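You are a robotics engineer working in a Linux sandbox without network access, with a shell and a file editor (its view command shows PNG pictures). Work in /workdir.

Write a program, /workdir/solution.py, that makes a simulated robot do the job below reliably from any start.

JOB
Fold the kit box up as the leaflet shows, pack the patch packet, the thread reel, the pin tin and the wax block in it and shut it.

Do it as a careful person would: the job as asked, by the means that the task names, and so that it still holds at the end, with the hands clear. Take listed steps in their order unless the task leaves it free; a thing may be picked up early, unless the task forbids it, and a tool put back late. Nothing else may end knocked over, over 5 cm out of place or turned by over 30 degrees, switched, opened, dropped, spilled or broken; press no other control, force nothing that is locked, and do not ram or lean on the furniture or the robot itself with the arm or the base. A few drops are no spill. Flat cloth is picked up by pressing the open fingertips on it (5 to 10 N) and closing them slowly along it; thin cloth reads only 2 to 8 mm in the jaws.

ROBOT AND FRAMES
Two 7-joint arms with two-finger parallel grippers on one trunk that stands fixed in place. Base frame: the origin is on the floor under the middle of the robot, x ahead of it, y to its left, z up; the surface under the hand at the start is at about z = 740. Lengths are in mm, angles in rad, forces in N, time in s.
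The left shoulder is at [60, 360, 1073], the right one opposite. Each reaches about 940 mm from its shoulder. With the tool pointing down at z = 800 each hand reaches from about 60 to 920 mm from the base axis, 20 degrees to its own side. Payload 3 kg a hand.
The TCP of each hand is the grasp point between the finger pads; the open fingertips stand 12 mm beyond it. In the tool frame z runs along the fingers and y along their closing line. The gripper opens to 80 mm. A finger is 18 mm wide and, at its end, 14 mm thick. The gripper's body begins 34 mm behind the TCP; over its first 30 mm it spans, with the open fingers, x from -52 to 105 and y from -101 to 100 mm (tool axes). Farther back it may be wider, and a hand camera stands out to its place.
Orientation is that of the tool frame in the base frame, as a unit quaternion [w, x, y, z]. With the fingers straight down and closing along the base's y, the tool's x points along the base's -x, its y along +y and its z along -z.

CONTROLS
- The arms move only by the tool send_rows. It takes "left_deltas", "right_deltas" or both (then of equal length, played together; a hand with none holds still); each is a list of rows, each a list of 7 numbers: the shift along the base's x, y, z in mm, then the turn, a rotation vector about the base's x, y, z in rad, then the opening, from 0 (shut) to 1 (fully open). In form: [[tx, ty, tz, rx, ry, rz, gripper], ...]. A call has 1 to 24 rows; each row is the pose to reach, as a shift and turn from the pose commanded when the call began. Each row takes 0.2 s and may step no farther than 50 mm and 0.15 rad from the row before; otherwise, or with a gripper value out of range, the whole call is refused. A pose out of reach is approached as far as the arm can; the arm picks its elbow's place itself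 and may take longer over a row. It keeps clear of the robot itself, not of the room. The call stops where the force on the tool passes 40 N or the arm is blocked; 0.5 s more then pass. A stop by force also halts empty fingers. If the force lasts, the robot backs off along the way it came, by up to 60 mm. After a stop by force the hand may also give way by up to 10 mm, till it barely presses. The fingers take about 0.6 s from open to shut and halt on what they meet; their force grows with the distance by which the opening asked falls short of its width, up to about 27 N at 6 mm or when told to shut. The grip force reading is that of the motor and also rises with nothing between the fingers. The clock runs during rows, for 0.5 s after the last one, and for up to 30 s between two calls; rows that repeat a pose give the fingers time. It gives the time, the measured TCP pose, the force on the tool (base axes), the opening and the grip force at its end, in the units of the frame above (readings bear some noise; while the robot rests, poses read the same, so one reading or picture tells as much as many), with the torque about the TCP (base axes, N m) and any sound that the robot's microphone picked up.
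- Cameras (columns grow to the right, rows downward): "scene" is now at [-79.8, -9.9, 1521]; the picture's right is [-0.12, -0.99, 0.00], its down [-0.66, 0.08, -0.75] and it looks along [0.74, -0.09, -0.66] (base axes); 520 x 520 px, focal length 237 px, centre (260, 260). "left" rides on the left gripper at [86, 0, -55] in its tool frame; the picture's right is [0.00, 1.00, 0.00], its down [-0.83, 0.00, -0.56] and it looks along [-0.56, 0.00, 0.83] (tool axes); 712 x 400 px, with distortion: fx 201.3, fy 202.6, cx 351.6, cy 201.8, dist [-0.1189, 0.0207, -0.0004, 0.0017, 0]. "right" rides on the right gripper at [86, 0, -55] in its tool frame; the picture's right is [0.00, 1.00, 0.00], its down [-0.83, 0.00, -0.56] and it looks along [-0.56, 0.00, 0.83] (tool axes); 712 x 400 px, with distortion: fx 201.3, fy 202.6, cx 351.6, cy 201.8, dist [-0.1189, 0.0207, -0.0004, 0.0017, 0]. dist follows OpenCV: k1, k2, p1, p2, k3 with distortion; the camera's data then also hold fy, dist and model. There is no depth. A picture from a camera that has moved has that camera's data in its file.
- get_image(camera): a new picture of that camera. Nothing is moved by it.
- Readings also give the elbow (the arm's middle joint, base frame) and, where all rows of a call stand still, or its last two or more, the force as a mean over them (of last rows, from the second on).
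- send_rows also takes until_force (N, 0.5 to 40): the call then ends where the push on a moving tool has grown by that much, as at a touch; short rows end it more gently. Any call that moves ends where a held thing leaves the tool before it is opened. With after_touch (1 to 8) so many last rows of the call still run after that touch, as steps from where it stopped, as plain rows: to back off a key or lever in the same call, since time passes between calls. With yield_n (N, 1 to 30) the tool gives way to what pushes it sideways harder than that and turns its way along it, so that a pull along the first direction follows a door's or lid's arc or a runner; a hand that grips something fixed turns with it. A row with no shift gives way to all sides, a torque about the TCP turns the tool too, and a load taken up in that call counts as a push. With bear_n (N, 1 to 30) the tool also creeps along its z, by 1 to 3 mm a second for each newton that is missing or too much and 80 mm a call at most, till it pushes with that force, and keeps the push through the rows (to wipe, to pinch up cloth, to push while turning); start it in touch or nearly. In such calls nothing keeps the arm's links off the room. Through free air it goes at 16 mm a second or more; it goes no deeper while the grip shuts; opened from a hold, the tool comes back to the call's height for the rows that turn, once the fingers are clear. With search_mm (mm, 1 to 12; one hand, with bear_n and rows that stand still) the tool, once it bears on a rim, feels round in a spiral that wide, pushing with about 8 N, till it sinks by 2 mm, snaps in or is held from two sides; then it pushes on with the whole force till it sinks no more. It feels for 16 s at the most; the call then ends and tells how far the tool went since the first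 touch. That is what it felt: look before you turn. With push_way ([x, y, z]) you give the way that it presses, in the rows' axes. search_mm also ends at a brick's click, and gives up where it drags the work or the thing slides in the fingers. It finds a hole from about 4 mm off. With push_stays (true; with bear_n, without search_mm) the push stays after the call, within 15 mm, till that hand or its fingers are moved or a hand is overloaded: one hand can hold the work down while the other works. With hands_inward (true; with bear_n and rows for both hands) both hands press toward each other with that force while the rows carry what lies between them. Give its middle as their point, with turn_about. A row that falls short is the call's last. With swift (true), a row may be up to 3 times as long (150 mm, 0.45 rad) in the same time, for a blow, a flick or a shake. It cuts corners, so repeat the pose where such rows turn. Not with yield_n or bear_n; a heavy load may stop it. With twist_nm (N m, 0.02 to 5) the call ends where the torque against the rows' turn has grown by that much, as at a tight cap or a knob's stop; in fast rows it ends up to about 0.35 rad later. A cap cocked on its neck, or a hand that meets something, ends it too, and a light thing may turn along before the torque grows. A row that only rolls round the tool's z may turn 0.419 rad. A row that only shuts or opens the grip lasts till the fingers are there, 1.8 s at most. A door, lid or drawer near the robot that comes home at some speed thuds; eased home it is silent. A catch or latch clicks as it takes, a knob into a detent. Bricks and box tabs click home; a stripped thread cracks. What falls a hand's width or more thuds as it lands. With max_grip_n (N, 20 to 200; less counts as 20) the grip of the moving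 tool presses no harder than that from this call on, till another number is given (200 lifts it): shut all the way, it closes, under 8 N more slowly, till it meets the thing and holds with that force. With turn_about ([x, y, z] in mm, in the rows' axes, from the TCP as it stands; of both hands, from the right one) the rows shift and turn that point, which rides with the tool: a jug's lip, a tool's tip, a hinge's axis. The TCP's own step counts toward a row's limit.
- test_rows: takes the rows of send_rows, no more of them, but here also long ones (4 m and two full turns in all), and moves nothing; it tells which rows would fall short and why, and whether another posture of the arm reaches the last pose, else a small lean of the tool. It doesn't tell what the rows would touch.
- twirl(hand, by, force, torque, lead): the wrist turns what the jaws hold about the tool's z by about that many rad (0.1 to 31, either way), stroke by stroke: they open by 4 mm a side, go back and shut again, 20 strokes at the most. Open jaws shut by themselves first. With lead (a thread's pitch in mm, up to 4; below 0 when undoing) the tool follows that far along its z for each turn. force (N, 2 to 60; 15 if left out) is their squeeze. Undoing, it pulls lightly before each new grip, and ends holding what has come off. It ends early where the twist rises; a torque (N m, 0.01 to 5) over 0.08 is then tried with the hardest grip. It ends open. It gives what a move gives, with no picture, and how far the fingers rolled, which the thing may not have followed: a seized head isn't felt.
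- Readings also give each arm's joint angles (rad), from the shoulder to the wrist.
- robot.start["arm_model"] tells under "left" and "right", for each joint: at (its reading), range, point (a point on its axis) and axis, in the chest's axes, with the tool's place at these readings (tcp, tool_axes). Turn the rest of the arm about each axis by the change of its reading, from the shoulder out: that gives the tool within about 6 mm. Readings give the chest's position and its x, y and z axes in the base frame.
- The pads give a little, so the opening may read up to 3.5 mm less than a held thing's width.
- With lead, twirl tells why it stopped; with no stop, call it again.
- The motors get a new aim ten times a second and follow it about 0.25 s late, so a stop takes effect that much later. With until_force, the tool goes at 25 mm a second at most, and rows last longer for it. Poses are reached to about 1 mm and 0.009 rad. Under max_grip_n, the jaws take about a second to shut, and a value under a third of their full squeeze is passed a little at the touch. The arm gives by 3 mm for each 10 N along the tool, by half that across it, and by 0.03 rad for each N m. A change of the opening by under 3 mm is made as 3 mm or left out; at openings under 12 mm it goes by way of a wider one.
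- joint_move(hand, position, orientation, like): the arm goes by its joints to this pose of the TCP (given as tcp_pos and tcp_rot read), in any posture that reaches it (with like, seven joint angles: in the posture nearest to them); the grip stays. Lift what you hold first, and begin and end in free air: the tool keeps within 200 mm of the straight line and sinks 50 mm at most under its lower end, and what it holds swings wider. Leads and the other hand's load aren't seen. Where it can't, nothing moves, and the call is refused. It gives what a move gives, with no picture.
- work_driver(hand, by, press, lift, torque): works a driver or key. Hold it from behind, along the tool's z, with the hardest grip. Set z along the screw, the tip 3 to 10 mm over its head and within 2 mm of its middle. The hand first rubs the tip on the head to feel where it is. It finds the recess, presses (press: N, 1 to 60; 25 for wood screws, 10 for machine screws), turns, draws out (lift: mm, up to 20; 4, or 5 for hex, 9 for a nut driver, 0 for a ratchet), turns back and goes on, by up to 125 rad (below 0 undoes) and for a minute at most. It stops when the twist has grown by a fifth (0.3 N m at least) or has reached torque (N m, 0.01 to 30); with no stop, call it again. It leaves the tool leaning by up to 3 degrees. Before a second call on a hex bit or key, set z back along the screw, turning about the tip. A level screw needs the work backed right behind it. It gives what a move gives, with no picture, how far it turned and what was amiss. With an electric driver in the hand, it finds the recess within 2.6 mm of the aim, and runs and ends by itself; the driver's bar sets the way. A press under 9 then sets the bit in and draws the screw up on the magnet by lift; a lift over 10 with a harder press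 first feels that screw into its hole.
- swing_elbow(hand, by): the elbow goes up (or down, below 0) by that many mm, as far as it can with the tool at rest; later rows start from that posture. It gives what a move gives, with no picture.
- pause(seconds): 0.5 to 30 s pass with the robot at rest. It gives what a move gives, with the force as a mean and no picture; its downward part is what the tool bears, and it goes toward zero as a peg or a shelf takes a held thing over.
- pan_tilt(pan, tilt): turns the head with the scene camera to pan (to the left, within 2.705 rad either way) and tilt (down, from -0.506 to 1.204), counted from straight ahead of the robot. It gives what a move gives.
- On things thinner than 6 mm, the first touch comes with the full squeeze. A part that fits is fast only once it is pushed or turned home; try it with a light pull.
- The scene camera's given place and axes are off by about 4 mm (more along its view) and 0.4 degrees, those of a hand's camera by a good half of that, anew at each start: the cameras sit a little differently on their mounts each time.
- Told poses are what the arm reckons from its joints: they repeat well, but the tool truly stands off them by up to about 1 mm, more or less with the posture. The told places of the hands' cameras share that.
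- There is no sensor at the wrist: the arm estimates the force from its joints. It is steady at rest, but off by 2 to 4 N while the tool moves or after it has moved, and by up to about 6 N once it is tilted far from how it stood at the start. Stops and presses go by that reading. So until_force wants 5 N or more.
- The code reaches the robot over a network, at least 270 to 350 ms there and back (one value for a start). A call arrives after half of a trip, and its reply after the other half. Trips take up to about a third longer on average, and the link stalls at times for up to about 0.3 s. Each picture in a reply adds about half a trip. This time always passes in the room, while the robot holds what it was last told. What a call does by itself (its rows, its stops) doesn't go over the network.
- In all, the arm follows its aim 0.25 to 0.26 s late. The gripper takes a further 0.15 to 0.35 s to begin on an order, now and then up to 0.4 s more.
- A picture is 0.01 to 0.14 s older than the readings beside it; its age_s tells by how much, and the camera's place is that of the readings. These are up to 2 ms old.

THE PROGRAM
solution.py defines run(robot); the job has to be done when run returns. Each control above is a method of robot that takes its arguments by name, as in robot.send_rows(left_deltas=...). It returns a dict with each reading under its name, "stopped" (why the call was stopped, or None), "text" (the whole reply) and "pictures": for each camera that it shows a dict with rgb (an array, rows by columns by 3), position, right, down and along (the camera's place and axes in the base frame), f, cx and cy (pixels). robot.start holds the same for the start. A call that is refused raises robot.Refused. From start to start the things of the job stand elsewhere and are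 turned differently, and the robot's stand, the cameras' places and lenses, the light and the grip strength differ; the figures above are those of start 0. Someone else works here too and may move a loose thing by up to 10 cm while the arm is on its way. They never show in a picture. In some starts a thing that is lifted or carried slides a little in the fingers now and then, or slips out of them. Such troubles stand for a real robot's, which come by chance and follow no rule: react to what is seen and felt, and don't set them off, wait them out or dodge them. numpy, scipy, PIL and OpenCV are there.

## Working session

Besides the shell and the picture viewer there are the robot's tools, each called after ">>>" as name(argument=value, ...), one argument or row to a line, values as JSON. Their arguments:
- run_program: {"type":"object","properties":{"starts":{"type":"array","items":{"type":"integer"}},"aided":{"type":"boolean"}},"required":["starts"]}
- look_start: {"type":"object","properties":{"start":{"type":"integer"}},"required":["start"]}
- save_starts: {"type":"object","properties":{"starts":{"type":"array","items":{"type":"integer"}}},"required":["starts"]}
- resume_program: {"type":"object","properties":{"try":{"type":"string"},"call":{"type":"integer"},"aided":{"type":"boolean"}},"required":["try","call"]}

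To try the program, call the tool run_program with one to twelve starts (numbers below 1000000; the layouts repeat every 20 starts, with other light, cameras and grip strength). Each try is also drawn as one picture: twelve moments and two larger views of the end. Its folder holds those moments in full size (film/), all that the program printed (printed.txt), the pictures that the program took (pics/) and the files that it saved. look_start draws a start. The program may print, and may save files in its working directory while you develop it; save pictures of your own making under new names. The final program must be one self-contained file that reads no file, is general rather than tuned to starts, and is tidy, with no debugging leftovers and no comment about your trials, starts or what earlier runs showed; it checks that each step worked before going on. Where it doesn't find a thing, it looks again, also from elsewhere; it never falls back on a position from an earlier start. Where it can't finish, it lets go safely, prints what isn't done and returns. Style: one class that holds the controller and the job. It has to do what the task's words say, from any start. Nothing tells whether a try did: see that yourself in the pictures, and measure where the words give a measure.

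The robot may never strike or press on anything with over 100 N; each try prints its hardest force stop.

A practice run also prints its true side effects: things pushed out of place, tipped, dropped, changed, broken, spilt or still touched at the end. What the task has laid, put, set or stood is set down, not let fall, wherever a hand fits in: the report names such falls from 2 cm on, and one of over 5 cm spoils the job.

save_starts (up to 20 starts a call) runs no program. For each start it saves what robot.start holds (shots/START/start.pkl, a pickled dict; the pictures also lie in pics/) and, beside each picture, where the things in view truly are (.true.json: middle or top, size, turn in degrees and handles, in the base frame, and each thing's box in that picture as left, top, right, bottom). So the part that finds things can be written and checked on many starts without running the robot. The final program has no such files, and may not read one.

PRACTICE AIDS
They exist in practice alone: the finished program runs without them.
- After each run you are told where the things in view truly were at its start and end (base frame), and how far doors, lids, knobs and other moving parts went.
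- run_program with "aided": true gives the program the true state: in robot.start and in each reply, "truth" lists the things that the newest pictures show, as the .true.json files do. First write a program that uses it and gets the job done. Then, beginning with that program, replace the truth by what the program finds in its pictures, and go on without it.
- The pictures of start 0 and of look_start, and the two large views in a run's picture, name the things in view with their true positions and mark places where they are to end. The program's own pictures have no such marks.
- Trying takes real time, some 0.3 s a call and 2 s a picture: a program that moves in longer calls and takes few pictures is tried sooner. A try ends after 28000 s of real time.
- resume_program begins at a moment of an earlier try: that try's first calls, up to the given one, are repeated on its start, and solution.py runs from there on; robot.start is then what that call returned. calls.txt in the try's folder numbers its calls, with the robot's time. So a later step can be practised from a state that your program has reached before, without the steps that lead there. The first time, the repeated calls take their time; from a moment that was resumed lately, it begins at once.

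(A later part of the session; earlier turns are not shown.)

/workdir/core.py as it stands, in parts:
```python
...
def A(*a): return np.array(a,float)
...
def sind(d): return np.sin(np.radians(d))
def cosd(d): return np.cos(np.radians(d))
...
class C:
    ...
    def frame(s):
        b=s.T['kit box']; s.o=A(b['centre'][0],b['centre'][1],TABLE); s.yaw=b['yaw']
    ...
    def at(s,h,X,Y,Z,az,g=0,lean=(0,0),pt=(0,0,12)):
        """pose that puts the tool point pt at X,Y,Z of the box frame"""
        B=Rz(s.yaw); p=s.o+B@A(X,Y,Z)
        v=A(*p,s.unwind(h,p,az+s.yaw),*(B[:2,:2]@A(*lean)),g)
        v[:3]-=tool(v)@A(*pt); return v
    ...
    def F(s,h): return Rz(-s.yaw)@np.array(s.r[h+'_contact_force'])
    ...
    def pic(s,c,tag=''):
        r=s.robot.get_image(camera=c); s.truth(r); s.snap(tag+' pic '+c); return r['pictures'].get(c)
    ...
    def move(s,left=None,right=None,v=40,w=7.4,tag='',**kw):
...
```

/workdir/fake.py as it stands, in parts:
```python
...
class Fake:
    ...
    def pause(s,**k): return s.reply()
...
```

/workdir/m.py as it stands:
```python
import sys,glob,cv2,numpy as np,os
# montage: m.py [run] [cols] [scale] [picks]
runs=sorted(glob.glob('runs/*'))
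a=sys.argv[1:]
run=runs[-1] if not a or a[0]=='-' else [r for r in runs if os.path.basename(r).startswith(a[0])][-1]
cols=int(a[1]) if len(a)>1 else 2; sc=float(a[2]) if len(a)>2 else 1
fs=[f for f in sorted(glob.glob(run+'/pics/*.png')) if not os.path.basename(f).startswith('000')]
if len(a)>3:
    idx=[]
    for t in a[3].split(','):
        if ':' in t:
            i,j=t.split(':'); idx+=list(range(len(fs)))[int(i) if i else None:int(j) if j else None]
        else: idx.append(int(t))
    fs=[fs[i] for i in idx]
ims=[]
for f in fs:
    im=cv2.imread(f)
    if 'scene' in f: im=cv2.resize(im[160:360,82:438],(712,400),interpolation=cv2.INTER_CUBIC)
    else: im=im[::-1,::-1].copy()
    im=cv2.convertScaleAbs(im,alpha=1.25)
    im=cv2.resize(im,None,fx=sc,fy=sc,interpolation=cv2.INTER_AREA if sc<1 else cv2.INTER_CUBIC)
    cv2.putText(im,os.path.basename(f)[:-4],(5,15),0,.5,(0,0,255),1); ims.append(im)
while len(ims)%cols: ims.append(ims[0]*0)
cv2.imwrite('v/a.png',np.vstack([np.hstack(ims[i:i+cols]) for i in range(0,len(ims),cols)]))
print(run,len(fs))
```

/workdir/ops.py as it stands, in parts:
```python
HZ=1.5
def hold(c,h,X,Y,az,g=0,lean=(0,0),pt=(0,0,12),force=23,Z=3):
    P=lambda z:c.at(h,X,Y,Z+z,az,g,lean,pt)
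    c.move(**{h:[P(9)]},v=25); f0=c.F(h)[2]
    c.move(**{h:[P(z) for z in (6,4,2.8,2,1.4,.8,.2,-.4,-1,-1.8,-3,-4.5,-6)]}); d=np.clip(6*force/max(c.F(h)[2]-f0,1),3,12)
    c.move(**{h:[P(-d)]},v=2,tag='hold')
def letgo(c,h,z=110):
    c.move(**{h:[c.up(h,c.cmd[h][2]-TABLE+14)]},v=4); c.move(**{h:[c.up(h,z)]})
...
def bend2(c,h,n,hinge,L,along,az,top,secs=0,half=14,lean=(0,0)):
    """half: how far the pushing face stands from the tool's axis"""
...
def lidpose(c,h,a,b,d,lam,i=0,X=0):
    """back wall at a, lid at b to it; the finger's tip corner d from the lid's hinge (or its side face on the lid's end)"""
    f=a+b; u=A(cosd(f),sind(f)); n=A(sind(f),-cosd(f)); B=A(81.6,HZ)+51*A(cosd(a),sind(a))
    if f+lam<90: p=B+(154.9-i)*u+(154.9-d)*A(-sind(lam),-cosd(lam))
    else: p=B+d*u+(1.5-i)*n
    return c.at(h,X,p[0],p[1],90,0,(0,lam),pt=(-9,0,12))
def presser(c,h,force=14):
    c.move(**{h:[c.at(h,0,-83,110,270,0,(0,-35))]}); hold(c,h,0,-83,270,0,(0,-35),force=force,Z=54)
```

>>> resume_program(
  try="033_start10",
  call=219,
  aided=true,
)

```text
start 10: the program ran to its end; ended at 639 s after 19 calls; force stops 0; side effects: kit box front is still touched; kit box roll is still touched; picture: runs/034_start10/film.png
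truly, at the start (base frame, mm): kit box middle [600.0, -53.0, 741.0], turned 161.0 degrees; patch packet middle [672.0, 293.0, 750.0], turned 21.0 degrees; kit box inside top [599.0, -55.0, 743.0], turned 161.0 degrees; thread reel middle [442.0, 164.0, 754.0], turned -60.0 degrees; pin tin middle [540.0, 354.0, 749.0], turned -16.0 degrees; wax block middle [595.0, 202.0, 749.0], turned -26.0 degrees; kit box left back ear middle [671.0, -191.0, 741.0], turned to 0.0 degrees (shut 90.0, open 0.0); kit box back wall middle [565.0, -155.0, 741.0], turned to -0.0 degrees (shut 90.0, open 0.0); kit box left lid wing middle [627.0, -287.0, 741.0], turned to 0.0 degrees (shut 90.0, open 0.0); kit box left side middle [706.0, -90.0, 741.0], turned to 0.0 degrees (shut 90.0, open 0.0); kit box lid middle [532.0, -251.0, 741.0], turned to 0.0 degrees (shut 90.0, open 0.0); kit box right front ear middle [529.0, 85.0, 741.0], turned to -0.0 degrees (shut 90.0, open 0.0); kit box right back ear middle [459.0, -118.0, 741.0], turned to 0.0 degrees (shut 90.0, open 0.0); box leaflet middle [894.0, -45.0, 873.0], turned -88.0 degrees; kit box right lid wing middle [435.0, -221.0, 741.0], turned to 0.0 degrees (shut 90.0, open 0.0); kit box left front ear middle [741.0, 12.0, 741.0], turned to -0.0 degrees (shut 90.0, open 0.0)
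truly, at the end (base frame, mm): kit box middle [481.0, 48.0, 741.0], turned 180.0 degrees; patch packet middle [672.0, 293.0, 750.0], turned 21.0 degrees; kit box inside top [481.0, 47.0, 743.0], turned 180.0 degrees; thread reel middle [442.0, 164.0, 754.0], turned -60.0 degrees; wax block middle [595.0, 202.0, 749.0], turned -26.0 degrees; kit box wall top middle [482.0, 126.0, 793.0], turned to 76.8 degrees (shut 90.0, open 0.0); kit box front wall middle [482.0, 130.0, 767.0], turned to 90.5 degrees (shut 90.0, open 0.0); kit box inner wall middle [482.0, 123.0, 769.0], turned to 102.2 degrees (shut 90.0, open 0.0); kit box lid flap middle [480.0, -220.0, 805.0], turned to 103.7 degrees (shut 90.0, open 0.0); kit box left side middle [569.0, 48.0, 767.0], turned to 88.6 degrees (shut 90.0, open 0.0); kit box right side middle [394.0, 49.0, 767.0], turned to 88.6 degrees (shut 90.0, open 0.0); kit box lid middle [480.0, -158.0, 764.0], turned to 17.1 degrees (shut 90.0, open 0.0); kit box right lid wing middle [403.0, -155.0, 783.0], turned to 103.4 degrees (shut 90.0, open 0.0); kit box left lid wing middle [562.0, -155.0, 784.0], turned to 90.3 degrees (shut 90.0, open 0.0); kit box left back ear middle [540.0, -30.0, 768.0], turned to 91.3 degrees (shut 90.0, open 0.0); kit box right back ear middle [423.0, -29.0, 768.0], turned to 91.0 degrees (shut 90.0, open 0.0)
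truly, parts that move: kit box left back ear turns from 90 (shut) to 0 (open) degrees: 0 at the start, 0 to 91.4 on the way, 91.3 at the end; kit box back wall turns from 90 (shut) to 0 (open) degrees: -0 at the start, -0 to 11 on the way, -0 at the end; kit box left lid wing turns from 90 (shut) to 0 (open) degrees: 0 at the start, 0 to 90.3 on the way, 90.3 at the end; kit box left side turns from 90 (shut) to 0 (open) degrees: 0 at the start, 0 to 88.6 on the way, 88.6 at the end; kit box lid turns from 90 (shut) to 0 (open) degrees: 0 at the start, 0 to 55.8 on the way, 17.1 at the end; kit box right front ear turns from 90 (shut) to 0 (open) degrees: -0 at the start, -0 to -0 on the way, -0 at the end; kit box right back ear turns from 90 (shut) to 0 (open) degrees: 0 at the start, 0 to 91.1 on the way, 91 at the end; kit box right lid wing turns from 90 (shut) to 0 (open) degrees: 0 at the start, 0 to 103.5 on the way, 103.4 at the end
```

```bash
cd /workdir && ./L; python3 m.py - 2 1
```

```text
 # 0 pic left box[481, 47] y180.0 WT=77 LF=104 IW=102 FW=90 LS=88 RS=89 RLW=104 LLW=90 LBE=91
hold l tcp[0.1 -89.7 62.3] e[0.1 0.2 4.7] F[4.6 0.8 13. ] # 1 hold box[481, 47] y180.0 WT=77 FW=90 IW=102 LF=104 LS=88 RS=89 RLW=104 LLW=90 LBE=91
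touch r tcp[-0.5 294.5 12.5] e[-0.5 4. 1. ] F[0.7 10.3 4.1] # 2 touch box[481, 47] y180.0 WT=77 LF=104 FW=90 IW=102 RLW=104 LLW=90 LS=89 RS=89 LBE=91
10 r tcp[0.6 290.1 46.1] e[0.6 2.6 0.1] F[1.3 6.2 -0.1] # 3 10 box[481, 49] y180.0 WT=77 LF=104 FW=90 IW=102 L=7 RLW=104 LLW=90 LS=89 RS=89 LBE=91
30 r tcp[-0.2 269.5 98.1] e[-0.2 2.8 1.3] F[-1.9 8. 2.1] # 4 30 box[481, 49] y180.0 WT=77 LF=104 FW=90 IW=102 L=33 RLW=104 LLW=90 LS=89 RS=89 LBE=91
55 r tcp[-0.2 205.2 156.1] e[-0.2 0.8 1. ] F[-0.2 1.8 0. ] # 5 55 box[481, 49] y180.0 WT=77 LF=104 FW=90 IW=102 L=56 RLW=104 LLW=90 LS=89 RS=89 BW=11
90 r tcp[0.3 98.4 190.2] e[0.3 0.5 0.6] F[-0.7 2.9 -1.3] # 6 90 box[481, 48] y180.0 WT=77 FW=90 IW=102 LS=89 RS=89 RBE=91 LBE=91 RLW=103 L=18
b20 r tcp[-0.4 52.7 182.7] e[-0.4 1. 0.7] F[-1.9 0.6 1.3] # 7 b20 box[481, 48] y180.0 WT=77 FW=90 IW=102 LS=89 RS=89 RBE=91 LBE=91 RLW=103 L=18
 # 8 pic left box[481, 48] y180.0 WT=77 FW=90 IW=102 LS=89 RS=89 RBE=91 LBE=91 RLW=103 L=18
 # 9 pic scene box[481, 48] y180.0 WT=77 FW=90 IW=102 LS=89 RS=89 RBE=91 LBE=91 RLW=103 L=18 LLW=90 LF=103
back r tcp[-0.4 266.7 93.9] e[-0.4 1. -0. ] F[-0.8 -0.4 0.6] # 10 back box[481, 48] y180.0 WT=77 LF=104 FW=90 IW=102 L=17 RLW=103 LLW=90 LS=89 RS=89 LBE=91 RBE=91
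off r tcp[0.2 304.2 112.1] e[0.2 0.1 0.8] F[-0.9 1.7 0.1] # 11 off box[481, 48] y180.0 WT=77 FW=90 IW=102 LF=104 LS=89 RS=89 L=17 RLW=103 LLW=90 LBE=91 RBE=91
 # 12 pic left box[481, 48] y180.0 WT=77 FW=90 IW=102 LF=104 LS=89 RS=89 L=17 RLW=103 LLW=90 LBE=91 RBE=91
 # 13 pic scene box[481, 48] y180.0 WT=77 FW=90 IW=102 LF=104 LS=89 RS=89 L=17 RLW=103 LLW=90 LBE=91 RBE=91
runs/034_start10 6
```

View /workdir/v/a.png

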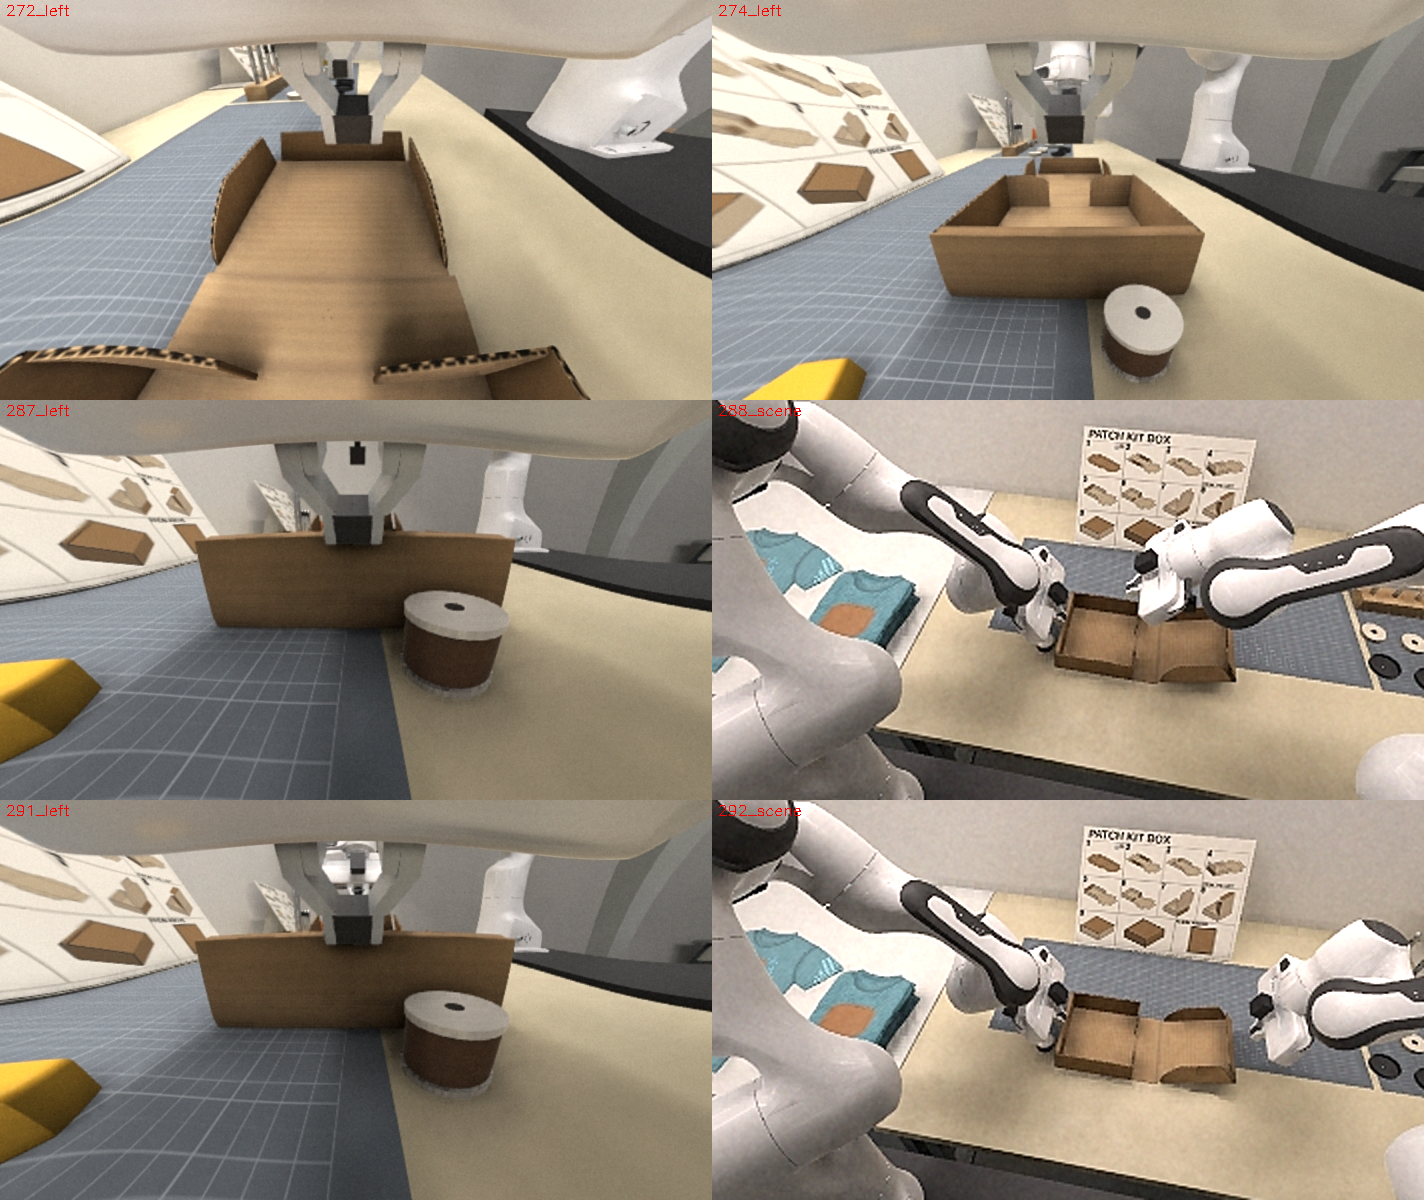

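```bash
cd /workdir && cat > e2.py <<'E'
def run(robot):
    c=C(robot); c.frame(); L,R='left','right'
    c.move(left=[c.at(L,0,-83,110,270,0,(0,-35))]); c.pic(L); c.frame()
    presser(c,L)
    P=lambda *a,**k:lidpose(c,R,*a,**k)
    def W(a,g=0,back=0):
        p=A(81.6,HZ)+140*A(cosd(a),sind(a))+21*A(-sind(a),cosd(a))+back*A(sind(38-a),cosd(38-a))
        return c.at(R,-82,p[0],p[1],90,g,(0,38-a))
    c.move(right=[W(0,30,110),W(0,30,40)]); c.move(right=[W(0,30)],v=10); c.move(right=[W(0,0)]*3,tag='pinch')
    for a in (10,30,60): c.move(right=[W(u) for u in np.linspace(a/2,a,5)],v=10,tag=f'{a}')
    c.pic(L)
    c.move(right=[W(u) for u in np.linspace(60,28,6)],v=20,tag='28'); c.move(right=[W(28,30)]*3+[W(28,30,90)],tag='free'); c.pic(L)
    c.move(right=[c.at(R,0,330,170,90,0,(0,30)),c.at(R,0,330,60,90,0,(0,45),pt=(-9,0,12))])
    c.move(right=[P(a,0,130,45) for a in range(15,46,5)],v=15,tag='45')
    c.move(right=[P(a,0,130,45) for a in range(50,71,5)],v=15,tag='70')
    c.move(right=[P(a,0,130-(a-70)*2,45) for a in range(75,91,5)],v=15,tag='90')
    c.move(right=[P(90,2,40,45,1)],v=10,tag='d40'); c.pic(L); c.pic('scene')
E
cat core.py ops.py e2.py > solution.py; Q=/workdir/runs/033_start10/snaps.pkl python3 fake.py 481 46 180 all
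```

```text
!! 2  l hands 348 arms 359 ikerr 0.0 lim 0.45 q6 0.08 leaflet 197
!! 3  l hands 349 arms 364 ikerr 0.0 lim 0.47 q6 0.06 leaflet 188
!! 4 hold l hands 350 arms 368 ikerr 0.0 lim 0.48 q6 0.05 leaflet 185
   7 pinch r hands 303 arms 350 ikerr 0.2 lim 0.65 q6 0.30 leaflet 105
   8 10 r hands 288 arms 326 ikerr 0.1 lim 0.71 q6 0.30 leaflet 109
   9 30 r hands 242 arms 273 ikerr 0.0 lim 0.74 q6 0.34 leaflet 127
   10 60 r hands 164 arms 176 ikerr 0.0 lim 0.80 q6 0.55 leaflet 152
   11 28 r hands 164 arms 176 ikerr 0.0 lim 0.78 q6 0.51 leaflet 150
   12 free r hands 247 arms 278 ikerr 0.0 lim 0.75 q6 0.51 leaflet 150
   14 45 r hands 290 arms 334 ikerr 0.2 lim 0.40 q6 0.22 leaflet 172
   15 70 r hands 229 arms 267 ikerr 0.1 lim 0.40 q6 0.22 leaflet 185
!! 16 90 r hands 164 arms 206 ikerr 0.1 lim 0.43 q6 0.08 leaflet 185
!! 17 d40 r hands 162 arms 206 ikerr 0.1 lim 0.50 q6 -0.00 leaflet 185
```

>>> resume_program(
  try="033_start10",
  call=219,
  aided=true,
)

```text
start 10: the program ran to its end; ended at 645 s after 23 calls; force stops 0; side effects: kit box front is still touched; kit box roll is still touched; kit box lid is still touched; picture: runs/035_start10/film.png
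truly, at the start (base frame, mm): kit box middle [600.0, -53.0, 741.0], turned 161.0 degrees; patch packet middle [672.0, 293.0, 750.0], turned 21.0 degrees; kit box inside top [599.0, -55.0, 743.0], turned 161.0 degrees; thread reel middle [442.0, 164.0, 754.0], turned -60.0 degrees; pin tin middle [540.0, 354.0, 749.0], turned -16.0 degrees; wax block middle [595.0, 202.0, 749.0], turned -26.0 degrees; kit box left back ear middle [671.0, -191.0, 741.0], turned to 0.0 degrees (shut 90.0, open 0.0); kit box back wall middle [565.0, -155.0, 741.0], turned to -0.0 degrees (shut 90.0, open 0.0); kit box left lid wing middle [627.0, -287.0, 741.0], turned to 0.0 degrees (shut 90.0, open 0.0); kit box left side middle [706.0, -90.0, 741.0], turned to 0.0 degrees (shut 90.0, open 0.0); kit box lid middle [532.0, -251.0, 741.0], turned to 0.0 degrees (shut 90.0, open 0.0); kit box right front ear middle [529.0, 85.0, 741.0], turned to -0.0 degrees (shut 90.0, open 0.0); kit box right back ear middle [459.0, -118.0, 741.0], turned to 0.0 degrees (shut 90.0, open 0.0); box leaflet middle [894.0, -45.0, 873.0], turned -88.0 degrees; kit box right lid wing middle [435.0, -221.0, 741.0], turned to 0.0 degrees (shut 90.0, open 0.0); kit box left front ear middle [741.0, 12.0, 741.0], turned to -0.0 degrees (shut 90.0, open 0.0)
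truly, at the end (base frame, mm): kit box middle [481.0, 47.0, 742.0], turned 180.0 degrees; kit box inside top [481.0, 45.0, 743.0], turned 180.0 degrees; thread reel middle [442.0, 164.0, 754.0], turned -60.0 degrees; wax block middle [595.0, 202.0, 749.0], turned -26.0 degrees; kit box wall top middle [481.0, 125.0, 793.0], turned to 76.8 degrees (shut 90.0, open 0.0); kit box front wall middle [481.0, 128.0, 767.0], turned to 89.9 degrees (shut 90.0, open 0.0); kit box inner wall middle [481.0, 121.0, 769.0], turned to 102.2 degrees (shut 90.0, open 0.0); kit box lid middle [481.0, -30.0, 869.0], turned to 6.3 degrees (shut 90.0, open 0.0); kit box back wall middle [481.0, -36.0, 767.0], turned to 88.6 degrees (shut 90.0, open 0.0); kit box right lid wing middle [404.0, -10.0, 870.0], turned to 103.4 degrees (shut 90.0, open 0.0); kit box left lid wing middle [563.0, -10.0, 870.0], turned to 90.0 degrees (shut 90.0, open 0.0); kit box lid flap middle [481.0, -3.0, 938.0], turned to 103.6 degrees (shut 90.0, open 0.0); kit box left side middle [568.0, 46.0, 767.0], turned to 88.6 degrees (shut 90.0, open 0.0); kit box right side middle [394.0, 47.0, 767.0], turned to 88.6 degrees (shut 90.0, open 0.0); box leaflet middle [894.0, -45.0, 873.0], turned -88.0 degrees
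truly, parts that move: kit box left back ear turns from 90 (shut) to 0 (open) degrees: 0 at the start, 0 to 91.4 on the way, 91.3 at the end; kit box back wall turns from 90 (shut) to 0 (open) degrees: -0 at the start, -0.1 to 88.6 on the way, 88.6 at the end; kit box left lid wing turns from 90 (shut) to 0 (open) degrees: 0 at the start, 0 to 90.3 on the way, 90 at the end; kit box left side turns from 90 (shut) to 0 (open) degrees: 0 at the start, 0 to 88.6 on the way, 88.6 at the end; kit box lid turns from 90 (shut) to 0 (open) degrees: 0 at the start, -0.8 to 8.9 on the way, 6.3 at the end; kit box right front ear turns from 90 (shut) to 0 (open) degrees: -0 at the start, -0 to -0 on the way, -0 at the end; kit box right back ear turns from 90 (shut) to 0 (open) degrees: 0 at the start, 0 to 91.1 on the way, 91.1 at the end; kit box right lid wing turns from 90 (shut) to 0 (open) degrees: 0 at the start, 0 to 103.5 on the way, 103.4 at the end
```

```bash
cd /workdir && ./L; python3 m.py - 2 0.8
```

```text
 # 0 pic left box[481, 47] y180.0 WT=77 LF=104 IW=102 FW=90 LS=88 RS=89 RLW=104 LLW=90 LBE=91
hold l tcp[-0.1 -89.7 62.3] e[-0.1 0.2 5.1] F[3.7 1.4 12.7] # 1 hold box[481, 47] y180.0 WT=77 FW=90 IW=102 LF=104 LS=88 RS=89 RLW=104 LLW=90 LBE=91
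pinch r tcp[-81.6 229.7 32.4] e[0.4 0.7 0.4] F[-1.9 1.9 -0.2] w=2.7 # 2 pinch box[481, 47] y180.0 WT=77 LLW=90 FW=90 IW=102 LF=104 LS=89 RS=89 LBE=91
10 r tcp[-81.8 222.5 57.7] e[0.2 1. 0.6] F[-2.2 4.8 -0.9] w=2.7 # 3 10 box[481, 47] y180.0 t1 WT=77 LLW=90 FW=90 IW=102 L=3 LF=104 LS=89 RS=89 LBE=91 BW=6
30 r tcp[-82.2 196.2 102.6] e[-0.2 2.2 1. ] F[-0.3 5.7 -0.7] w=2.7 # 4 30 box[481, 47] y180.0 t2 WT=77 LLW=90 FW=90 IW=102 L=8 LF=104 LS=89 RS=89 LBE=91 BW=21
60 r tcp[-81.9 130.7 144.9] e[0.1 1.8 0.5] F[-1.7 3.1 2.5] w=2.7 # 5 60 box[481, 47] y180.0 t1 WT=77 LLW=90 FW=90 IW=102 L=4 LF=104 LS=89 LBE=91 RS=89 BW=56
 # 6 pic left box[481, 47] y180.0 WT=77 LLW=90 FW=90 IW=102 L=4 LF=104 LBE=91 LS=89 RS=89 BW=56
28 r tcp[-81.5 197.8 98.3] e[0.5 0.4 0.7] F[-0.1 3.3 2. ] w=2.7 # 7 28 box[481, 47] y180.0 WT=77 LLW=90 FW=90 IW=102 L=2 LF=104 LS=89 RS=89 LBE=91 BW=27
free r tcp[-81.8 213.8 186.5] e[0.2 0.7 0.3] F[-1. 2.8 0. ] w=29.8 # 8 free box[481, 47] y180.0 WT=77 FW=90 IW=102 LLW=90 LS=89 RS=89 LF=104 LBE=91 RBE=91
 # 9 pic left box[481, 47] y180.0 WT=77 FW=90 IW=102 LLW=90 LS=89 RS=89 LF=104 LBE=91 RBE=91
45 r tcp[0.1 225.9 131. ] e[0.1 0.4 0.5] F[-1.5 2.8 -0.9] # 10 45 box[481, 47] y180.0 WT=77 LF=104 FW=90 IW=102 L=5 RLW=104 LLW=90 LS=89 RS=89 BW=41
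70 r tcp[-0.1 160.4 173.7] e[-0.1 0.6 0.5] F[-1.2 1.7 -0.4] # 11 70 box[481, 47] y180.0 t1 WT=77 FW=90 IW=102 LF=104 L=9 RLW=103 LLW=90 LS=89 RS=89 BW=63
90 r tcp[0.3 98.1 144.7] e[0.3 0.2 0.1] F[-1.3 3.3 -0.4] # 12 90 box[481, 47] y180.0 WT=77 L=9 FW=90 IW=102 LF=104 RLW=103 LLW=90 BW=84 LS=89 RS=89
d40 r tcp[-0.1 96.4 94.4] e[-0.1 0.8 -0.2] F[-1.1 2.4 0.9] # 13 d40 box[481, 47] y180.0 WT=77 FW=90 IW=102 L=6 BW=88 RBE=91 LBE=91 RLW=103 LLW=90 LF=104
 # 14 pic left box[481, 47] y180.0 WT=77 FW=90 IW=102 L=6 BW=89 RBE=91 LBE=91 RLW=103 LLW=90 LF=104
 # 15 pic scene box[481, 47] y180.0 WT=77 FW=90 IW=102 L=6 BW=89 RBE=91 LBE=91 RLW=103 LLW=90 LF=104 LS=89 RS=89
runs/035_start10 6
```

```bash
cd /workdir && cat > e2.py <<'E'
def run(robot):
    c=C(robot); c.frame(); L,R='left','right'
    c.cmd[L]=c.at(L,0,-83,54-5.6,270,0,(0,-35))
    P=lambda *a,**k:lidpose(c,R,*a,**k)
    if type(robot).__name__=='Fake': c.move(left=[c.cmd[L]])
    def Q(b): return P(90,b,np.interp(b,[0,30,60,90],[40,42,70,110]),np.interp(b,[0,20,60,90],[45,45,35,15]),1)
    for b in (20,35,45,55,65,72,78,84):
        c.move(right=[Q(b-4),Q(b)],v=5,tag=f'{b}')
        if b in(45,65,78): c.pic(L)
        if np.linalg.norm(c.F(R))>18: break
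    else:
        c.move(right=[Q(87),Q(90)],v=3,tag='90'); c.move(right=[P(90,90,130,15,3)],v=3,tag='press'); c.pic(L)
    c.robot.pause(seconds=1)
    c.move(right=[P(90,b,110,20,-10) for b in (85,80,70,60)],v=8,tag='off'); c.pic(L); c.pic('scene')
E
cat core.py ops.py e2.py > solution.py; Q=/workdir/runs/035_start10/snaps.pkl python3 fake.py 481 46 180 all; tail -1 runs/035_start10/calls.txt
```

```text
!! 0  l hands 169 arms 214 ikerr 0.0 lim 0.48 q6 0.06 leaflet 188
!! 1 20 r hands 151 arms 201 ikerr 0.0 lim 0.55 q6 -0.01 leaflet 188
!! 2 35 r hands 139 arms 184 ikerr 0.1 lim 0.56 q6 -0.01 leaflet 188
!! 3 45 r hands 126 arms 168 ikerr 0.1 lim 0.57 q6 -0.00 leaflet 188
!! 4 55 r hands 113 arms 151 ikerr 0.2 lim 0.59 q6 0.01 leaflet 188
!! 5 65 r hands 91 arms 129 ikerr 0.2 lim 0.60 q6 0.03 leaflet 188
!! 6 72 r hands 71 arms 111 ikerr 0.2 lim 0.65 q6 0.07 leaflet 188
   7 78 r hands 55 arms 96 ikerr 0.3 lim 0.70 q6 0.13 leaflet 188
   8 84 r hands 38 arms 83 ikerr 0.3 lim 0.76 q6 0.18 leaflet 188
   9 90 r hands 23 arms 65 ikerr 0.0 lim 0.80 q6 0.23 leaflet 188
!! 10 press r hands 3 arms 47 ikerr 0.0 lim 0.86 q6 0.28 leaflet 188
!! 11 off r hands 11 arms 57 ikerr 0.3 lim 0.77 q6 0.22 leaflet 188
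242 645.1 s get_image
```

```bash
cd /workdir && sed -i 's/P(90,90,130,15,3)/P(90,90,110,18,4)/' e2.py && cat core.py ops.py e2.py > solution.py
```

```text
(no output)
```

>>> resume_program(
  try="035_start10",
  call=242,
  aided=true,
)

```text
start 10: the program ran to its end; ended at 671 s after 18 calls; force stops 0; side effects: kit box front is still touched; kit box roll is still touched; kit box lid is still touched; picture: runs/036_start10/film.png
truly, at the start (base frame, mm): kit box middle [600.0, -53.0, 741.0], turned 161.0 degrees; patch packet middle [672.0, 293.0, 750.0], turned 21.0 degrees; kit box inside top [599.0, -55.0, 743.0], turned 161.0 degrees; thread reel middle [442.0, 164.0, 754.0], turned -60.0 degrees; pin tin middle [540.0, 354.0, 749.0], turned -16.0 degrees; wax block middle [595.0, 202.0, 749.0], turned -26.0 degrees; kit box left back ear middle [671.0, -191.0, 741.0], turned to 0.0 degrees (shut 90.0, open 0.0); kit box back wall middle [565.0, -155.0, 741.0], turned to -0.0 degrees (shut 90.0, open 0.0); kit box left lid wing middle [627.0, -287.0, 741.0], turned to 0.0 degrees (shut 90.0, open 0.0); kit box left side middle [706.0, -90.0, 741.0], turned to 0.0 degrees (shut 90.0, open 0.0); kit box lid middle [532.0, -251.0, 741.0], turned to 0.0 degrees (shut 90.0, open 0.0); kit box right front ear middle [529.0, 85.0, 741.0], turned to -0.0 degrees (shut 90.0, open 0.0); kit box right back ear middle [459.0, -118.0, 741.0], turned to 0.0 degrees (shut 90.0, open 0.0); box leaflet middle [894.0, -45.0, 873.0], turned -88.0 degrees; kit box right lid wing middle [435.0, -221.0, 741.0], turned to 0.0 degrees (shut 90.0, open 0.0); kit box left front ear middle [741.0, 12.0, 741.0], turned to -0.0 degrees (shut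 90.0, open 0.0)
truly, at the end (base frame, mm): kit box middle [482.0, 47.0, 741.0], turned 180.0 degrees; thread reel middle [442.0, 164.0, 754.0], turned -60.0 degrees; wax block middle [595.0, 202.0, 749.0], turned -26.0 degrees; kit box wall top middle [482.0, 125.0, 793.0], turned to 76.6 degrees (shut 90.0, open 0.0); kit box lid middle [481.0, 23.0, 834.0], turned to 63.8 degrees (shut 90.0, open 0.0); kit box front wall middle [482.0, 128.0, 767.0], turned to 90.0 degrees (shut 90.0, open 0.0); kit box inner wall middle [482.0, 121.0, 769.0], turned to 102.4 degrees (shut 90.0, open 0.0); kit box lid flap middle [482.0, 94.0, 856.0], turned to 103.2 degrees (shut 90.0, open 0.0); kit box right lid wing middle [404.0, 37.0, 820.0], turned to 103.2 degrees (shut 90.0, open 0.0); kit box left lid wing middle [563.0, 36.0, 819.0], turned to 90.0 degrees (shut 90.0, open 0.0); kit box back wall middle [481.0, -38.0, 767.0], turned to 83.2 degrees (shut 90.0, open 0.0); kit box right side middle [395.0, 47.0, 767.0], turned to 89.6 degrees (shut 90.0, open 0.0); box leaflet middle [894.0, -45.0, 873.0], turned -88.0 degrees
truly, parts that move: kit box left back ear turns from 90 (shut) to 0 (open) degrees: 0 at the start, 0 to 91.5 on the way, 89.5 at the end; kit box back wall turns from 90 (shut) to 0 (open) degrees: -0 at the start, -0.1 to 90.6 on the way, 83.2 at the end; kit box left lid wing turns from 90 (shut) to 0 (open) degrees: 0 at the start, 0 to 90.3 on the way, 90 at the end; kit box left side turns from 90 (shut) to 0 (open) degrees: 0 at the start, 0 to 89.6 on the way, 89.6 at the end; kit box lid turns from 90 (shut) to 0 (open) degrees: 0 at the start, -0.8 to 92.4 on the way, 63.8 at the end; kit box right front ear turns from 90 (shut) to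 0 (open) degrees: -0 at the start, -0 to -0 on the way, -0 at the end; kit box right back ear turns from 90 (shut) to 0 (open) degrees: 0 at the start, 0 to 91.4 on the way, 89.2 at the end; kit box right lid wing turns from 90 (shut) to 0 (open) degrees: 0 at the start, 0 to 103.5 on the way, 103.2 at the end
```

```bash
cd /workdir && ./L; python3 m.py - 2 0.9
```

```text
20 r tcp[0.1 83.4 93.9] e[0.1 0.6 0.3] F[-2.5 3.9 0.3] # 0 20 box[481, 47] y180.0 WT=77 IW=102 L=20 BW=91 RBE=91 LBE=91 RLW=103 LLW=90 LF=104 LS=89 RS=89
35 r tcp[-0.4 71.5 94.8] e[-0.4 1.6 0.7] F[-1.6 4.6 -0.8] # 1 35 box[481, 47] y180.0 t2 WT=77 IW=102 L=34 BW=91 LBE=91 RBE=91 RLW=103 LLW=90 LF=104 LS=89 RS=89
45 r tcp[-0.9 57.4 96.6] e[-0.9 0.5 0.4] F[-2.8 4.5 1.1] # 2 45 box[481, 47] y180.0 t1 WT=77 L=46 IW=102 BW=91 LBE=91 RBE=91 RLW=103 LF=104 LLW=90 LS=89 RS=89
 # 3 pic left box[481, 47] y180.0 t1 WT=77 L=46 FW=90 IW=102 BW=91 LBE=91 RBE=91 RLW=103 LF=104 LLW=90 LS=89 RS=89
55 r tcp[-0.7 44.2 95.1] e[-0.7 1.5 0.4] F[-1.8 5. 1.1] # 4 55 box[481, 47] y180.0 WT=77 L=56 FW=90 IW=102 LF=104 BW=91 RLW=103 LLW=90 LBE=92 RBE=91 LS=89 RS=89
65 r tcp[-0.4 25.7 92.6] e[-0.4 -0.6 1.8] F[-1.2 2. 0.5] # 5 65 box[481, 47] y180.0 WT=77 L=67 FW=90 IW=102 LF=103 RLW=103 BW=90 LLW=90 RBE=91 LBE=92 RS=89 LS=89
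 # 6 pic left box[481, 47] y180.0 WT=77 L=67 FW=90 IW=102 LF=103 RLW=103 BW=90 LLW=90 RBE=91 LBE=92 RS=89 LS=89
72 r tcp[-0.8 13. 87.3] e[-0.8 -0.4 1.1] F[-0.4 1.4 1.2] # 7 72 box[481, 47] y180.0 WT=77 L=74 LF=103 FW=90 IW=102 RLW=103 LLW=90 BW=90 LBE=91 RBE=91 LS=89 RS=89
78 r tcp[-0.8 3. 80.9] e[-0.8 0.3 0.8] F[-1.4 1. 2.7] # 8 78 box[481, 47] y180.0 WT=77 L=80 LF=103 FW=90 IW=102 RLW=103 LLW=90 BW=90 LS=89 RS=89 LBE=91 RBE=91
 # 9 pic left box[481, 47] y180.0 WT=77 L=80 LF=103 FW=90 IW=102 RLW=103 LLW=90 BW=90 LS=89 RS=89 LBE=91 RBE=91
84 r tcp[-0.5 -7.3 72. ] e[-0.5 0.1 -0.1] F[-1.3 1.4 0.5] # 10 84 box[481, 47] y180.0 WT=77 L=87 LF=103 FW=90 IW=102 RLW=103 LLW=90 LS=89 RS=89 BW=90 LBE=91 RBE=91
90 r tcp[-0.1 -15.6 63.6] e[-0.1 1. 1.3] F[-0.7 3.8 4.7] # 11 90 box[481, 47] y180.0 WT=77 L=92 FW=90 IW=102 LF=103 RLW=103 LLW=90 RS=90 LS=90 BW=90 RBE=91 LBE=91
press r tcp[-0.1 -15.1 63.7] e[-0.1 1. 5.1] F[1.8 6.7 13.2] # 12 press box[481, 47] y180.0 WT=77 L=92 FW=90 IW=102 LF=103 RLW=103 LLW=90 RS=90 LS=90 BW=91 RBE=91 LBE=91
 # 13 pic left box[481, 47] y180.0 WT=77 L=92 FW=90 IW=102 LF=103 RLW=103 LLW=90 RS=90 LS=90 BW=91 RBE=91 LBE=91
off r tcp[-0.3 4.9 124.8] e[-0.3 0.3 -0.9] F[-1.2 -0.1 -0.6] # 14 off box[482, 47] y180.0 WT=77 L=64 FW=90 IW=102 LF=103 RLW=103 LLW=90 BW=83 LS=90 RS=90 RBE=89 LBE=90
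 # 15 pic left box[482, 47] y180.0 WT=77 L=64 FW=90 IW=102 LF=103 RLW=103 LLW=90 BW=83 LS=90 RS=90 RBE=89 LBE=90
 # 16 pic scene box[482, 47] y180.0 WT=77 L=64 FW=90 IW=102 LF=103 RLW=103 LLW=90 BW=83 RS=90 RBE=89 LBE=90
runs/036_start10 7
```

```bash
cd /workdir && cat >> ops.py <<'E'
def presser(c,h,force=14,lam=38):
    c.move(**{h:[c.at(h,0,-83,110,270,0,(0,-lam))]}); hold(c,h,0,-83,270,0,(0,-lam),force=force,Z=54)
def raise_back(c,R):
    def W(a,g=0,back=0):
        p=A(81.6,HZ)+140*A(cosd(a),sind(a))+21*A(-sind(a),cosd(a))+back*A(sind(38-a),cosd(38-a))
        return c.at(R,-82,p[0],p[1],90,g,(0,38-a))
    c.move(right=[W(0,30,110),W(0,30,40)]); c.move(right=[W(0,30)],v=10); c.move(right=[W(0,0)]*3,tag='pinch')
    c.move(right=[W(u) for u in np.linspace(3,60,16)],v=12,tag='60')
    c.move(right=[W(u) for u in np.linspace(55,28,6)]+[W(28,30)]*4+[W(28,30,90)],v=20,tag='free')
def stand_lid(c,R):
    P=lambda *a,**k:lidpose(c,R,*a,**k)
    c.move(right=[c.at(R,0,330,170,90,0,(0,30)),c.at(R,0,330,60,90,0,(0,45),pt=(-9,0,12))])
    c.move(right=[P(a,0,130,45) for a in range(15,71,5)]+[P(a,0,130-(a-70)*2,45) for a in range(75,91,5)],v=20,tag='90')
    c.move(right=[P(90,2,40,45,1)],v=10,tag='d40')
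E
cat > e2.py <<'E'
def run(robot):
    c=C(robot); c.frame(); L,R='left','right'
    if type(robot).__name__=='Fake': c.move(left=[c.at(L,20,165,3,270,0,(0,-15))])
    c.move(right=[c.at(R,0,360,100,90)]); c.pic(R); c.frame()
    bend2(c,R,(0,1),286,42,(0,0),90,142,0,half=9,lean=(0,10))
    letgo(c,L,100); c.move(left=[c.at(L,0,-83,110,270,0,(0,-35))]); c.pic(L); c.frame()
    presser(c,L); raise_back(c,R); stand_lid(c,R)
    P=lambda *a,**k:lidpose(c,R,*a,**k)
    def Q(b,i=1): return P(90,b,38,np.interp(b,[0,40,65,90],[45,45,25,0]),i)
    c.move(right=[Q(b) for b in range(5,61,5)],v=4,tag='60'); c.move(right=[Q(63),Q(65)],v=4,tag='65')
    G=lambda y,z:c.at(L,0,y,z,270,0,(0,-38),pt=(-9,0,12))
    c.move(left=[G(-76,68),G(-110,68),G(-110,96)],v=5,tag='left off'); c.pic(L)
    for y,z,i in ((-92,96,1),(-84,95,2),(-76,93,3),(-68,90,3.5),(-64,86,4),(-64,78,5.5),(-66,70,7.5)):
        c.move(left=[G(y,z)],right=[Q(65,i)],v=3,tag=f'{y},{z}')
        if max(np.linalg.norm(c.F(h)) for h in(L,R))>25: break
    c.pic(L); c.pic('scene')
E
cat core.py ops.py e2.py > solution.py; Q=/workdir/runs/031_start10/snaps.pkl python3 fake.py 481 46 180 all
```

```text
   3 over r hands 37 arms 63 ikerr 0.1 lim 0.51 q6 0.32 leaflet 172
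   4 rel r hands 37 arms 63 ikerr 0.1 lim 0.44 q6 0.32 leaflet 181
!! 9  l hands 353 arms 364 ikerr 0.0 lim 0.44 q6 0.08 leaflet 195
!! 10  l hands 353 arms 369 ikerr 0.0 lim 0.47 q6 0.05 leaflet 186
!! 11 hold l hands 354 arms 373 ikerr 0.0 lim 0.48 q6 0.04 leaflet 183
   14 pinch r hands 304 arms 354 ikerr 0.2 lim 0.66 q6 0.29 leaflet 105
   15 60 r hands 168 arms 181 ikerr 0.0 lim 0.73 q6 0.29 leaflet 110
   16 free r hands 181 arms 198 ikerr 0.0 lim 0.75 q6 0.50 leaflet 150
!! 18 90 r hands 168 arms 212 ikerr 0.0 lim 0.40 q6 0.08 leaflet 176
!! 19 d40 r hands 166 arms 212 ikerr 0.1 lim 0.50 q6 -0.01 leaflet 183
!! 20 60 r hands 126 arms 168 ikerr 0.0 lim 0.53 q6 -0.04 leaflet 183
!! 21 65 r hands 118 arms 161 ikerr 0.0 lim 0.65 q6 0.09 leaflet 183
!! 22 left off l hands 117 arms 158 ikerr 0.1 lim 0.42 q6 0.05 leaflet 185
   23 -92,96 lr hands 134 arms 169 ikerr 0.0 lim 0.42 q6 0.11 leaflet 202
   24 -84,95 lr hands 126 arms 160 ikerr 0.0 lim 0.43 q6 0.10 leaflet 202
   25 -76,93 lr hands 118 arms 152 ikerr 0.0 lim 0.44 q6 0.10 leaflet 201
   26 -68,90 lr hands 109 arms 144 ikerr 0.0 lim 0.45 q6 0.10 leaflet 201
!! 27 -64,86 lr hands 104 arms 141 ikerr 0.0 lim 0.46 q6 0.10 leaflet 201
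!! 28 -64,78 lr hands 103 arms 140 ikerr 0.0 lim 0.46 q6 0.08 leaflet 200
!! 29 -66,70 lr hands 103 arms 141 ikerr 0.0 lim 0.47 q6 0.07 leaflet 196
```

>>> resume_program(
  try="031_start10",
  call=209,
  aided=true,
)

```text
start 10: the program ran to its end; ended at 638 s after 34 calls; force stops 0; side effects: kit box lid is still touched; kit box flap is still touched; picture: runs/037_start10/film.png
truly, at the start (base frame, mm): kit box middle [600.0, -53.0, 741.0], turned 161.0 degrees; patch packet middle [672.0, 293.0, 750.0], turned 21.0 degrees; kit box inside top [599.0, -55.0, 743.0], turned 161.0 degrees; thread reel middle [442.0, 164.0, 754.0], turned -60.0 degrees; pin tin middle [540.0, 354.0, 749.0], turned -16.0 degrees; wax block middle [595.0, 202.0, 749.0], turned -26.0 degrees; kit box left back ear middle [671.0, -191.0, 741.0], turned to 0.0 degrees (shut 90.0, open 0.0); kit box back wall middle [565.0, -155.0, 741.0], turned to -0.0 degrees (shut 90.0, open 0.0); kit box left lid wing middle [627.0, -287.0, 741.0], turned to 0.0 degrees (shut 90.0, open 0.0); kit box left side middle [706.0, -90.0, 741.0], turned to 0.0 degrees (shut 90.0, open 0.0); kit box lid middle [532.0, -251.0, 741.0], turned to 0.0 degrees (shut 90.0, open 0.0); kit box right front ear middle [529.0, 85.0, 741.0], turned to -0.0 degrees (shut 90.0, open 0.0); kit box right back ear middle [459.0, -118.0, 741.0], turned to 0.0 degrees (shut 90.0, open 0.0); box leaflet middle [894.0, -45.0, 873.0], turned -88.0 degrees; kit box right lid wing middle [435.0, -221.0, 741.0], turned to 0.0 degrees (shut 90.0, open 0.0); kit box left front ear middle [741.0, 12.0, 741.0], turned to -0.0 degrees (shut 90.0, open 0.0)
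truly, at the end (base frame, mm): kit box middle [482.0, 48.0, 741.0], turned -180.0 degrees; thread reel middle [442.0, 164.0, 754.0], turned -60.0 degrees; wax block middle [595.0, 202.0, 749.0], turned -26.0 degrees; kit box lid flap middle [482.0, 112.0, 804.0], turned to 111.1 degrees (shut 90.0, open 0.0); kit box wall top middle [482.0, 126.0, 793.0], turned to 76.7 degrees (shut 90.0, open 0.0); kit box front wall middle [482.0, 129.0, 767.0], turned to 89.6 degrees (shut 90.0, open 0.0); kit box back wall middle [482.0, -34.0, 767.0], turned to 89.9 degrees (shut 90.0, open 0.0); kit box lid middle [482.0, 41.0, 809.0], turned to 77.7 degrees (shut 90.0, open 0.0); kit box right lid wing middle [404.0, 48.0, 791.0], turned to 103.3 degrees (shut 90.0, open 0.0); kit box left lid wing middle [564.0, 48.0, 790.0], turned to 90.2 degrees (shut 90.0, open 0.0); kit box right side middle [395.0, 47.0, 767.0], turned to 88.6 degrees (shut 90.0, open 0.0); box leaflet middle [894.0, -45.0, 873.0], turned -88.0 degrees
truly, parts that move: kit box left back ear turns from 90 (shut) to 0 (open) degrees: 0 at the start, 0 to 91.4 on the way, 91.4 at the end; kit box back wall turns from 90 (shut) to 0 (open) degrees: -0 at the start, -0 to 90.6 on the way, 89.9 at the end; kit box left lid wing turns from 90 (shut) to 0 (open) degrees: 0 at the start, 0 to 90.3 on the way, 90.2 at the end; kit box left side turns from 90 (shut) to 0 (open) degrees: 0 at the start, 0 to 88.6 on the way, 88.6 at the end; kit box lid turns from 90 (shut) to 0 (open) degrees: 0 at the start, -0.9 to 77.7 on the way, 77.7 at the end; kit box right front ear turns from 90 (shut) to 0 (open) degrees: -0 at the start, -0 to -0 on the way, -0 at the end; kit box right back ear turns from 90 (shut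) to 0 (open) degrees: 0 at the start, 0 to 91.1 on the way, 91.1 at the end; kit box right lid wing turns from 90 (shut) to 0 (open) degrees: 0 at the start, 0 to 103.5 on the way, 103.3 at the end
```

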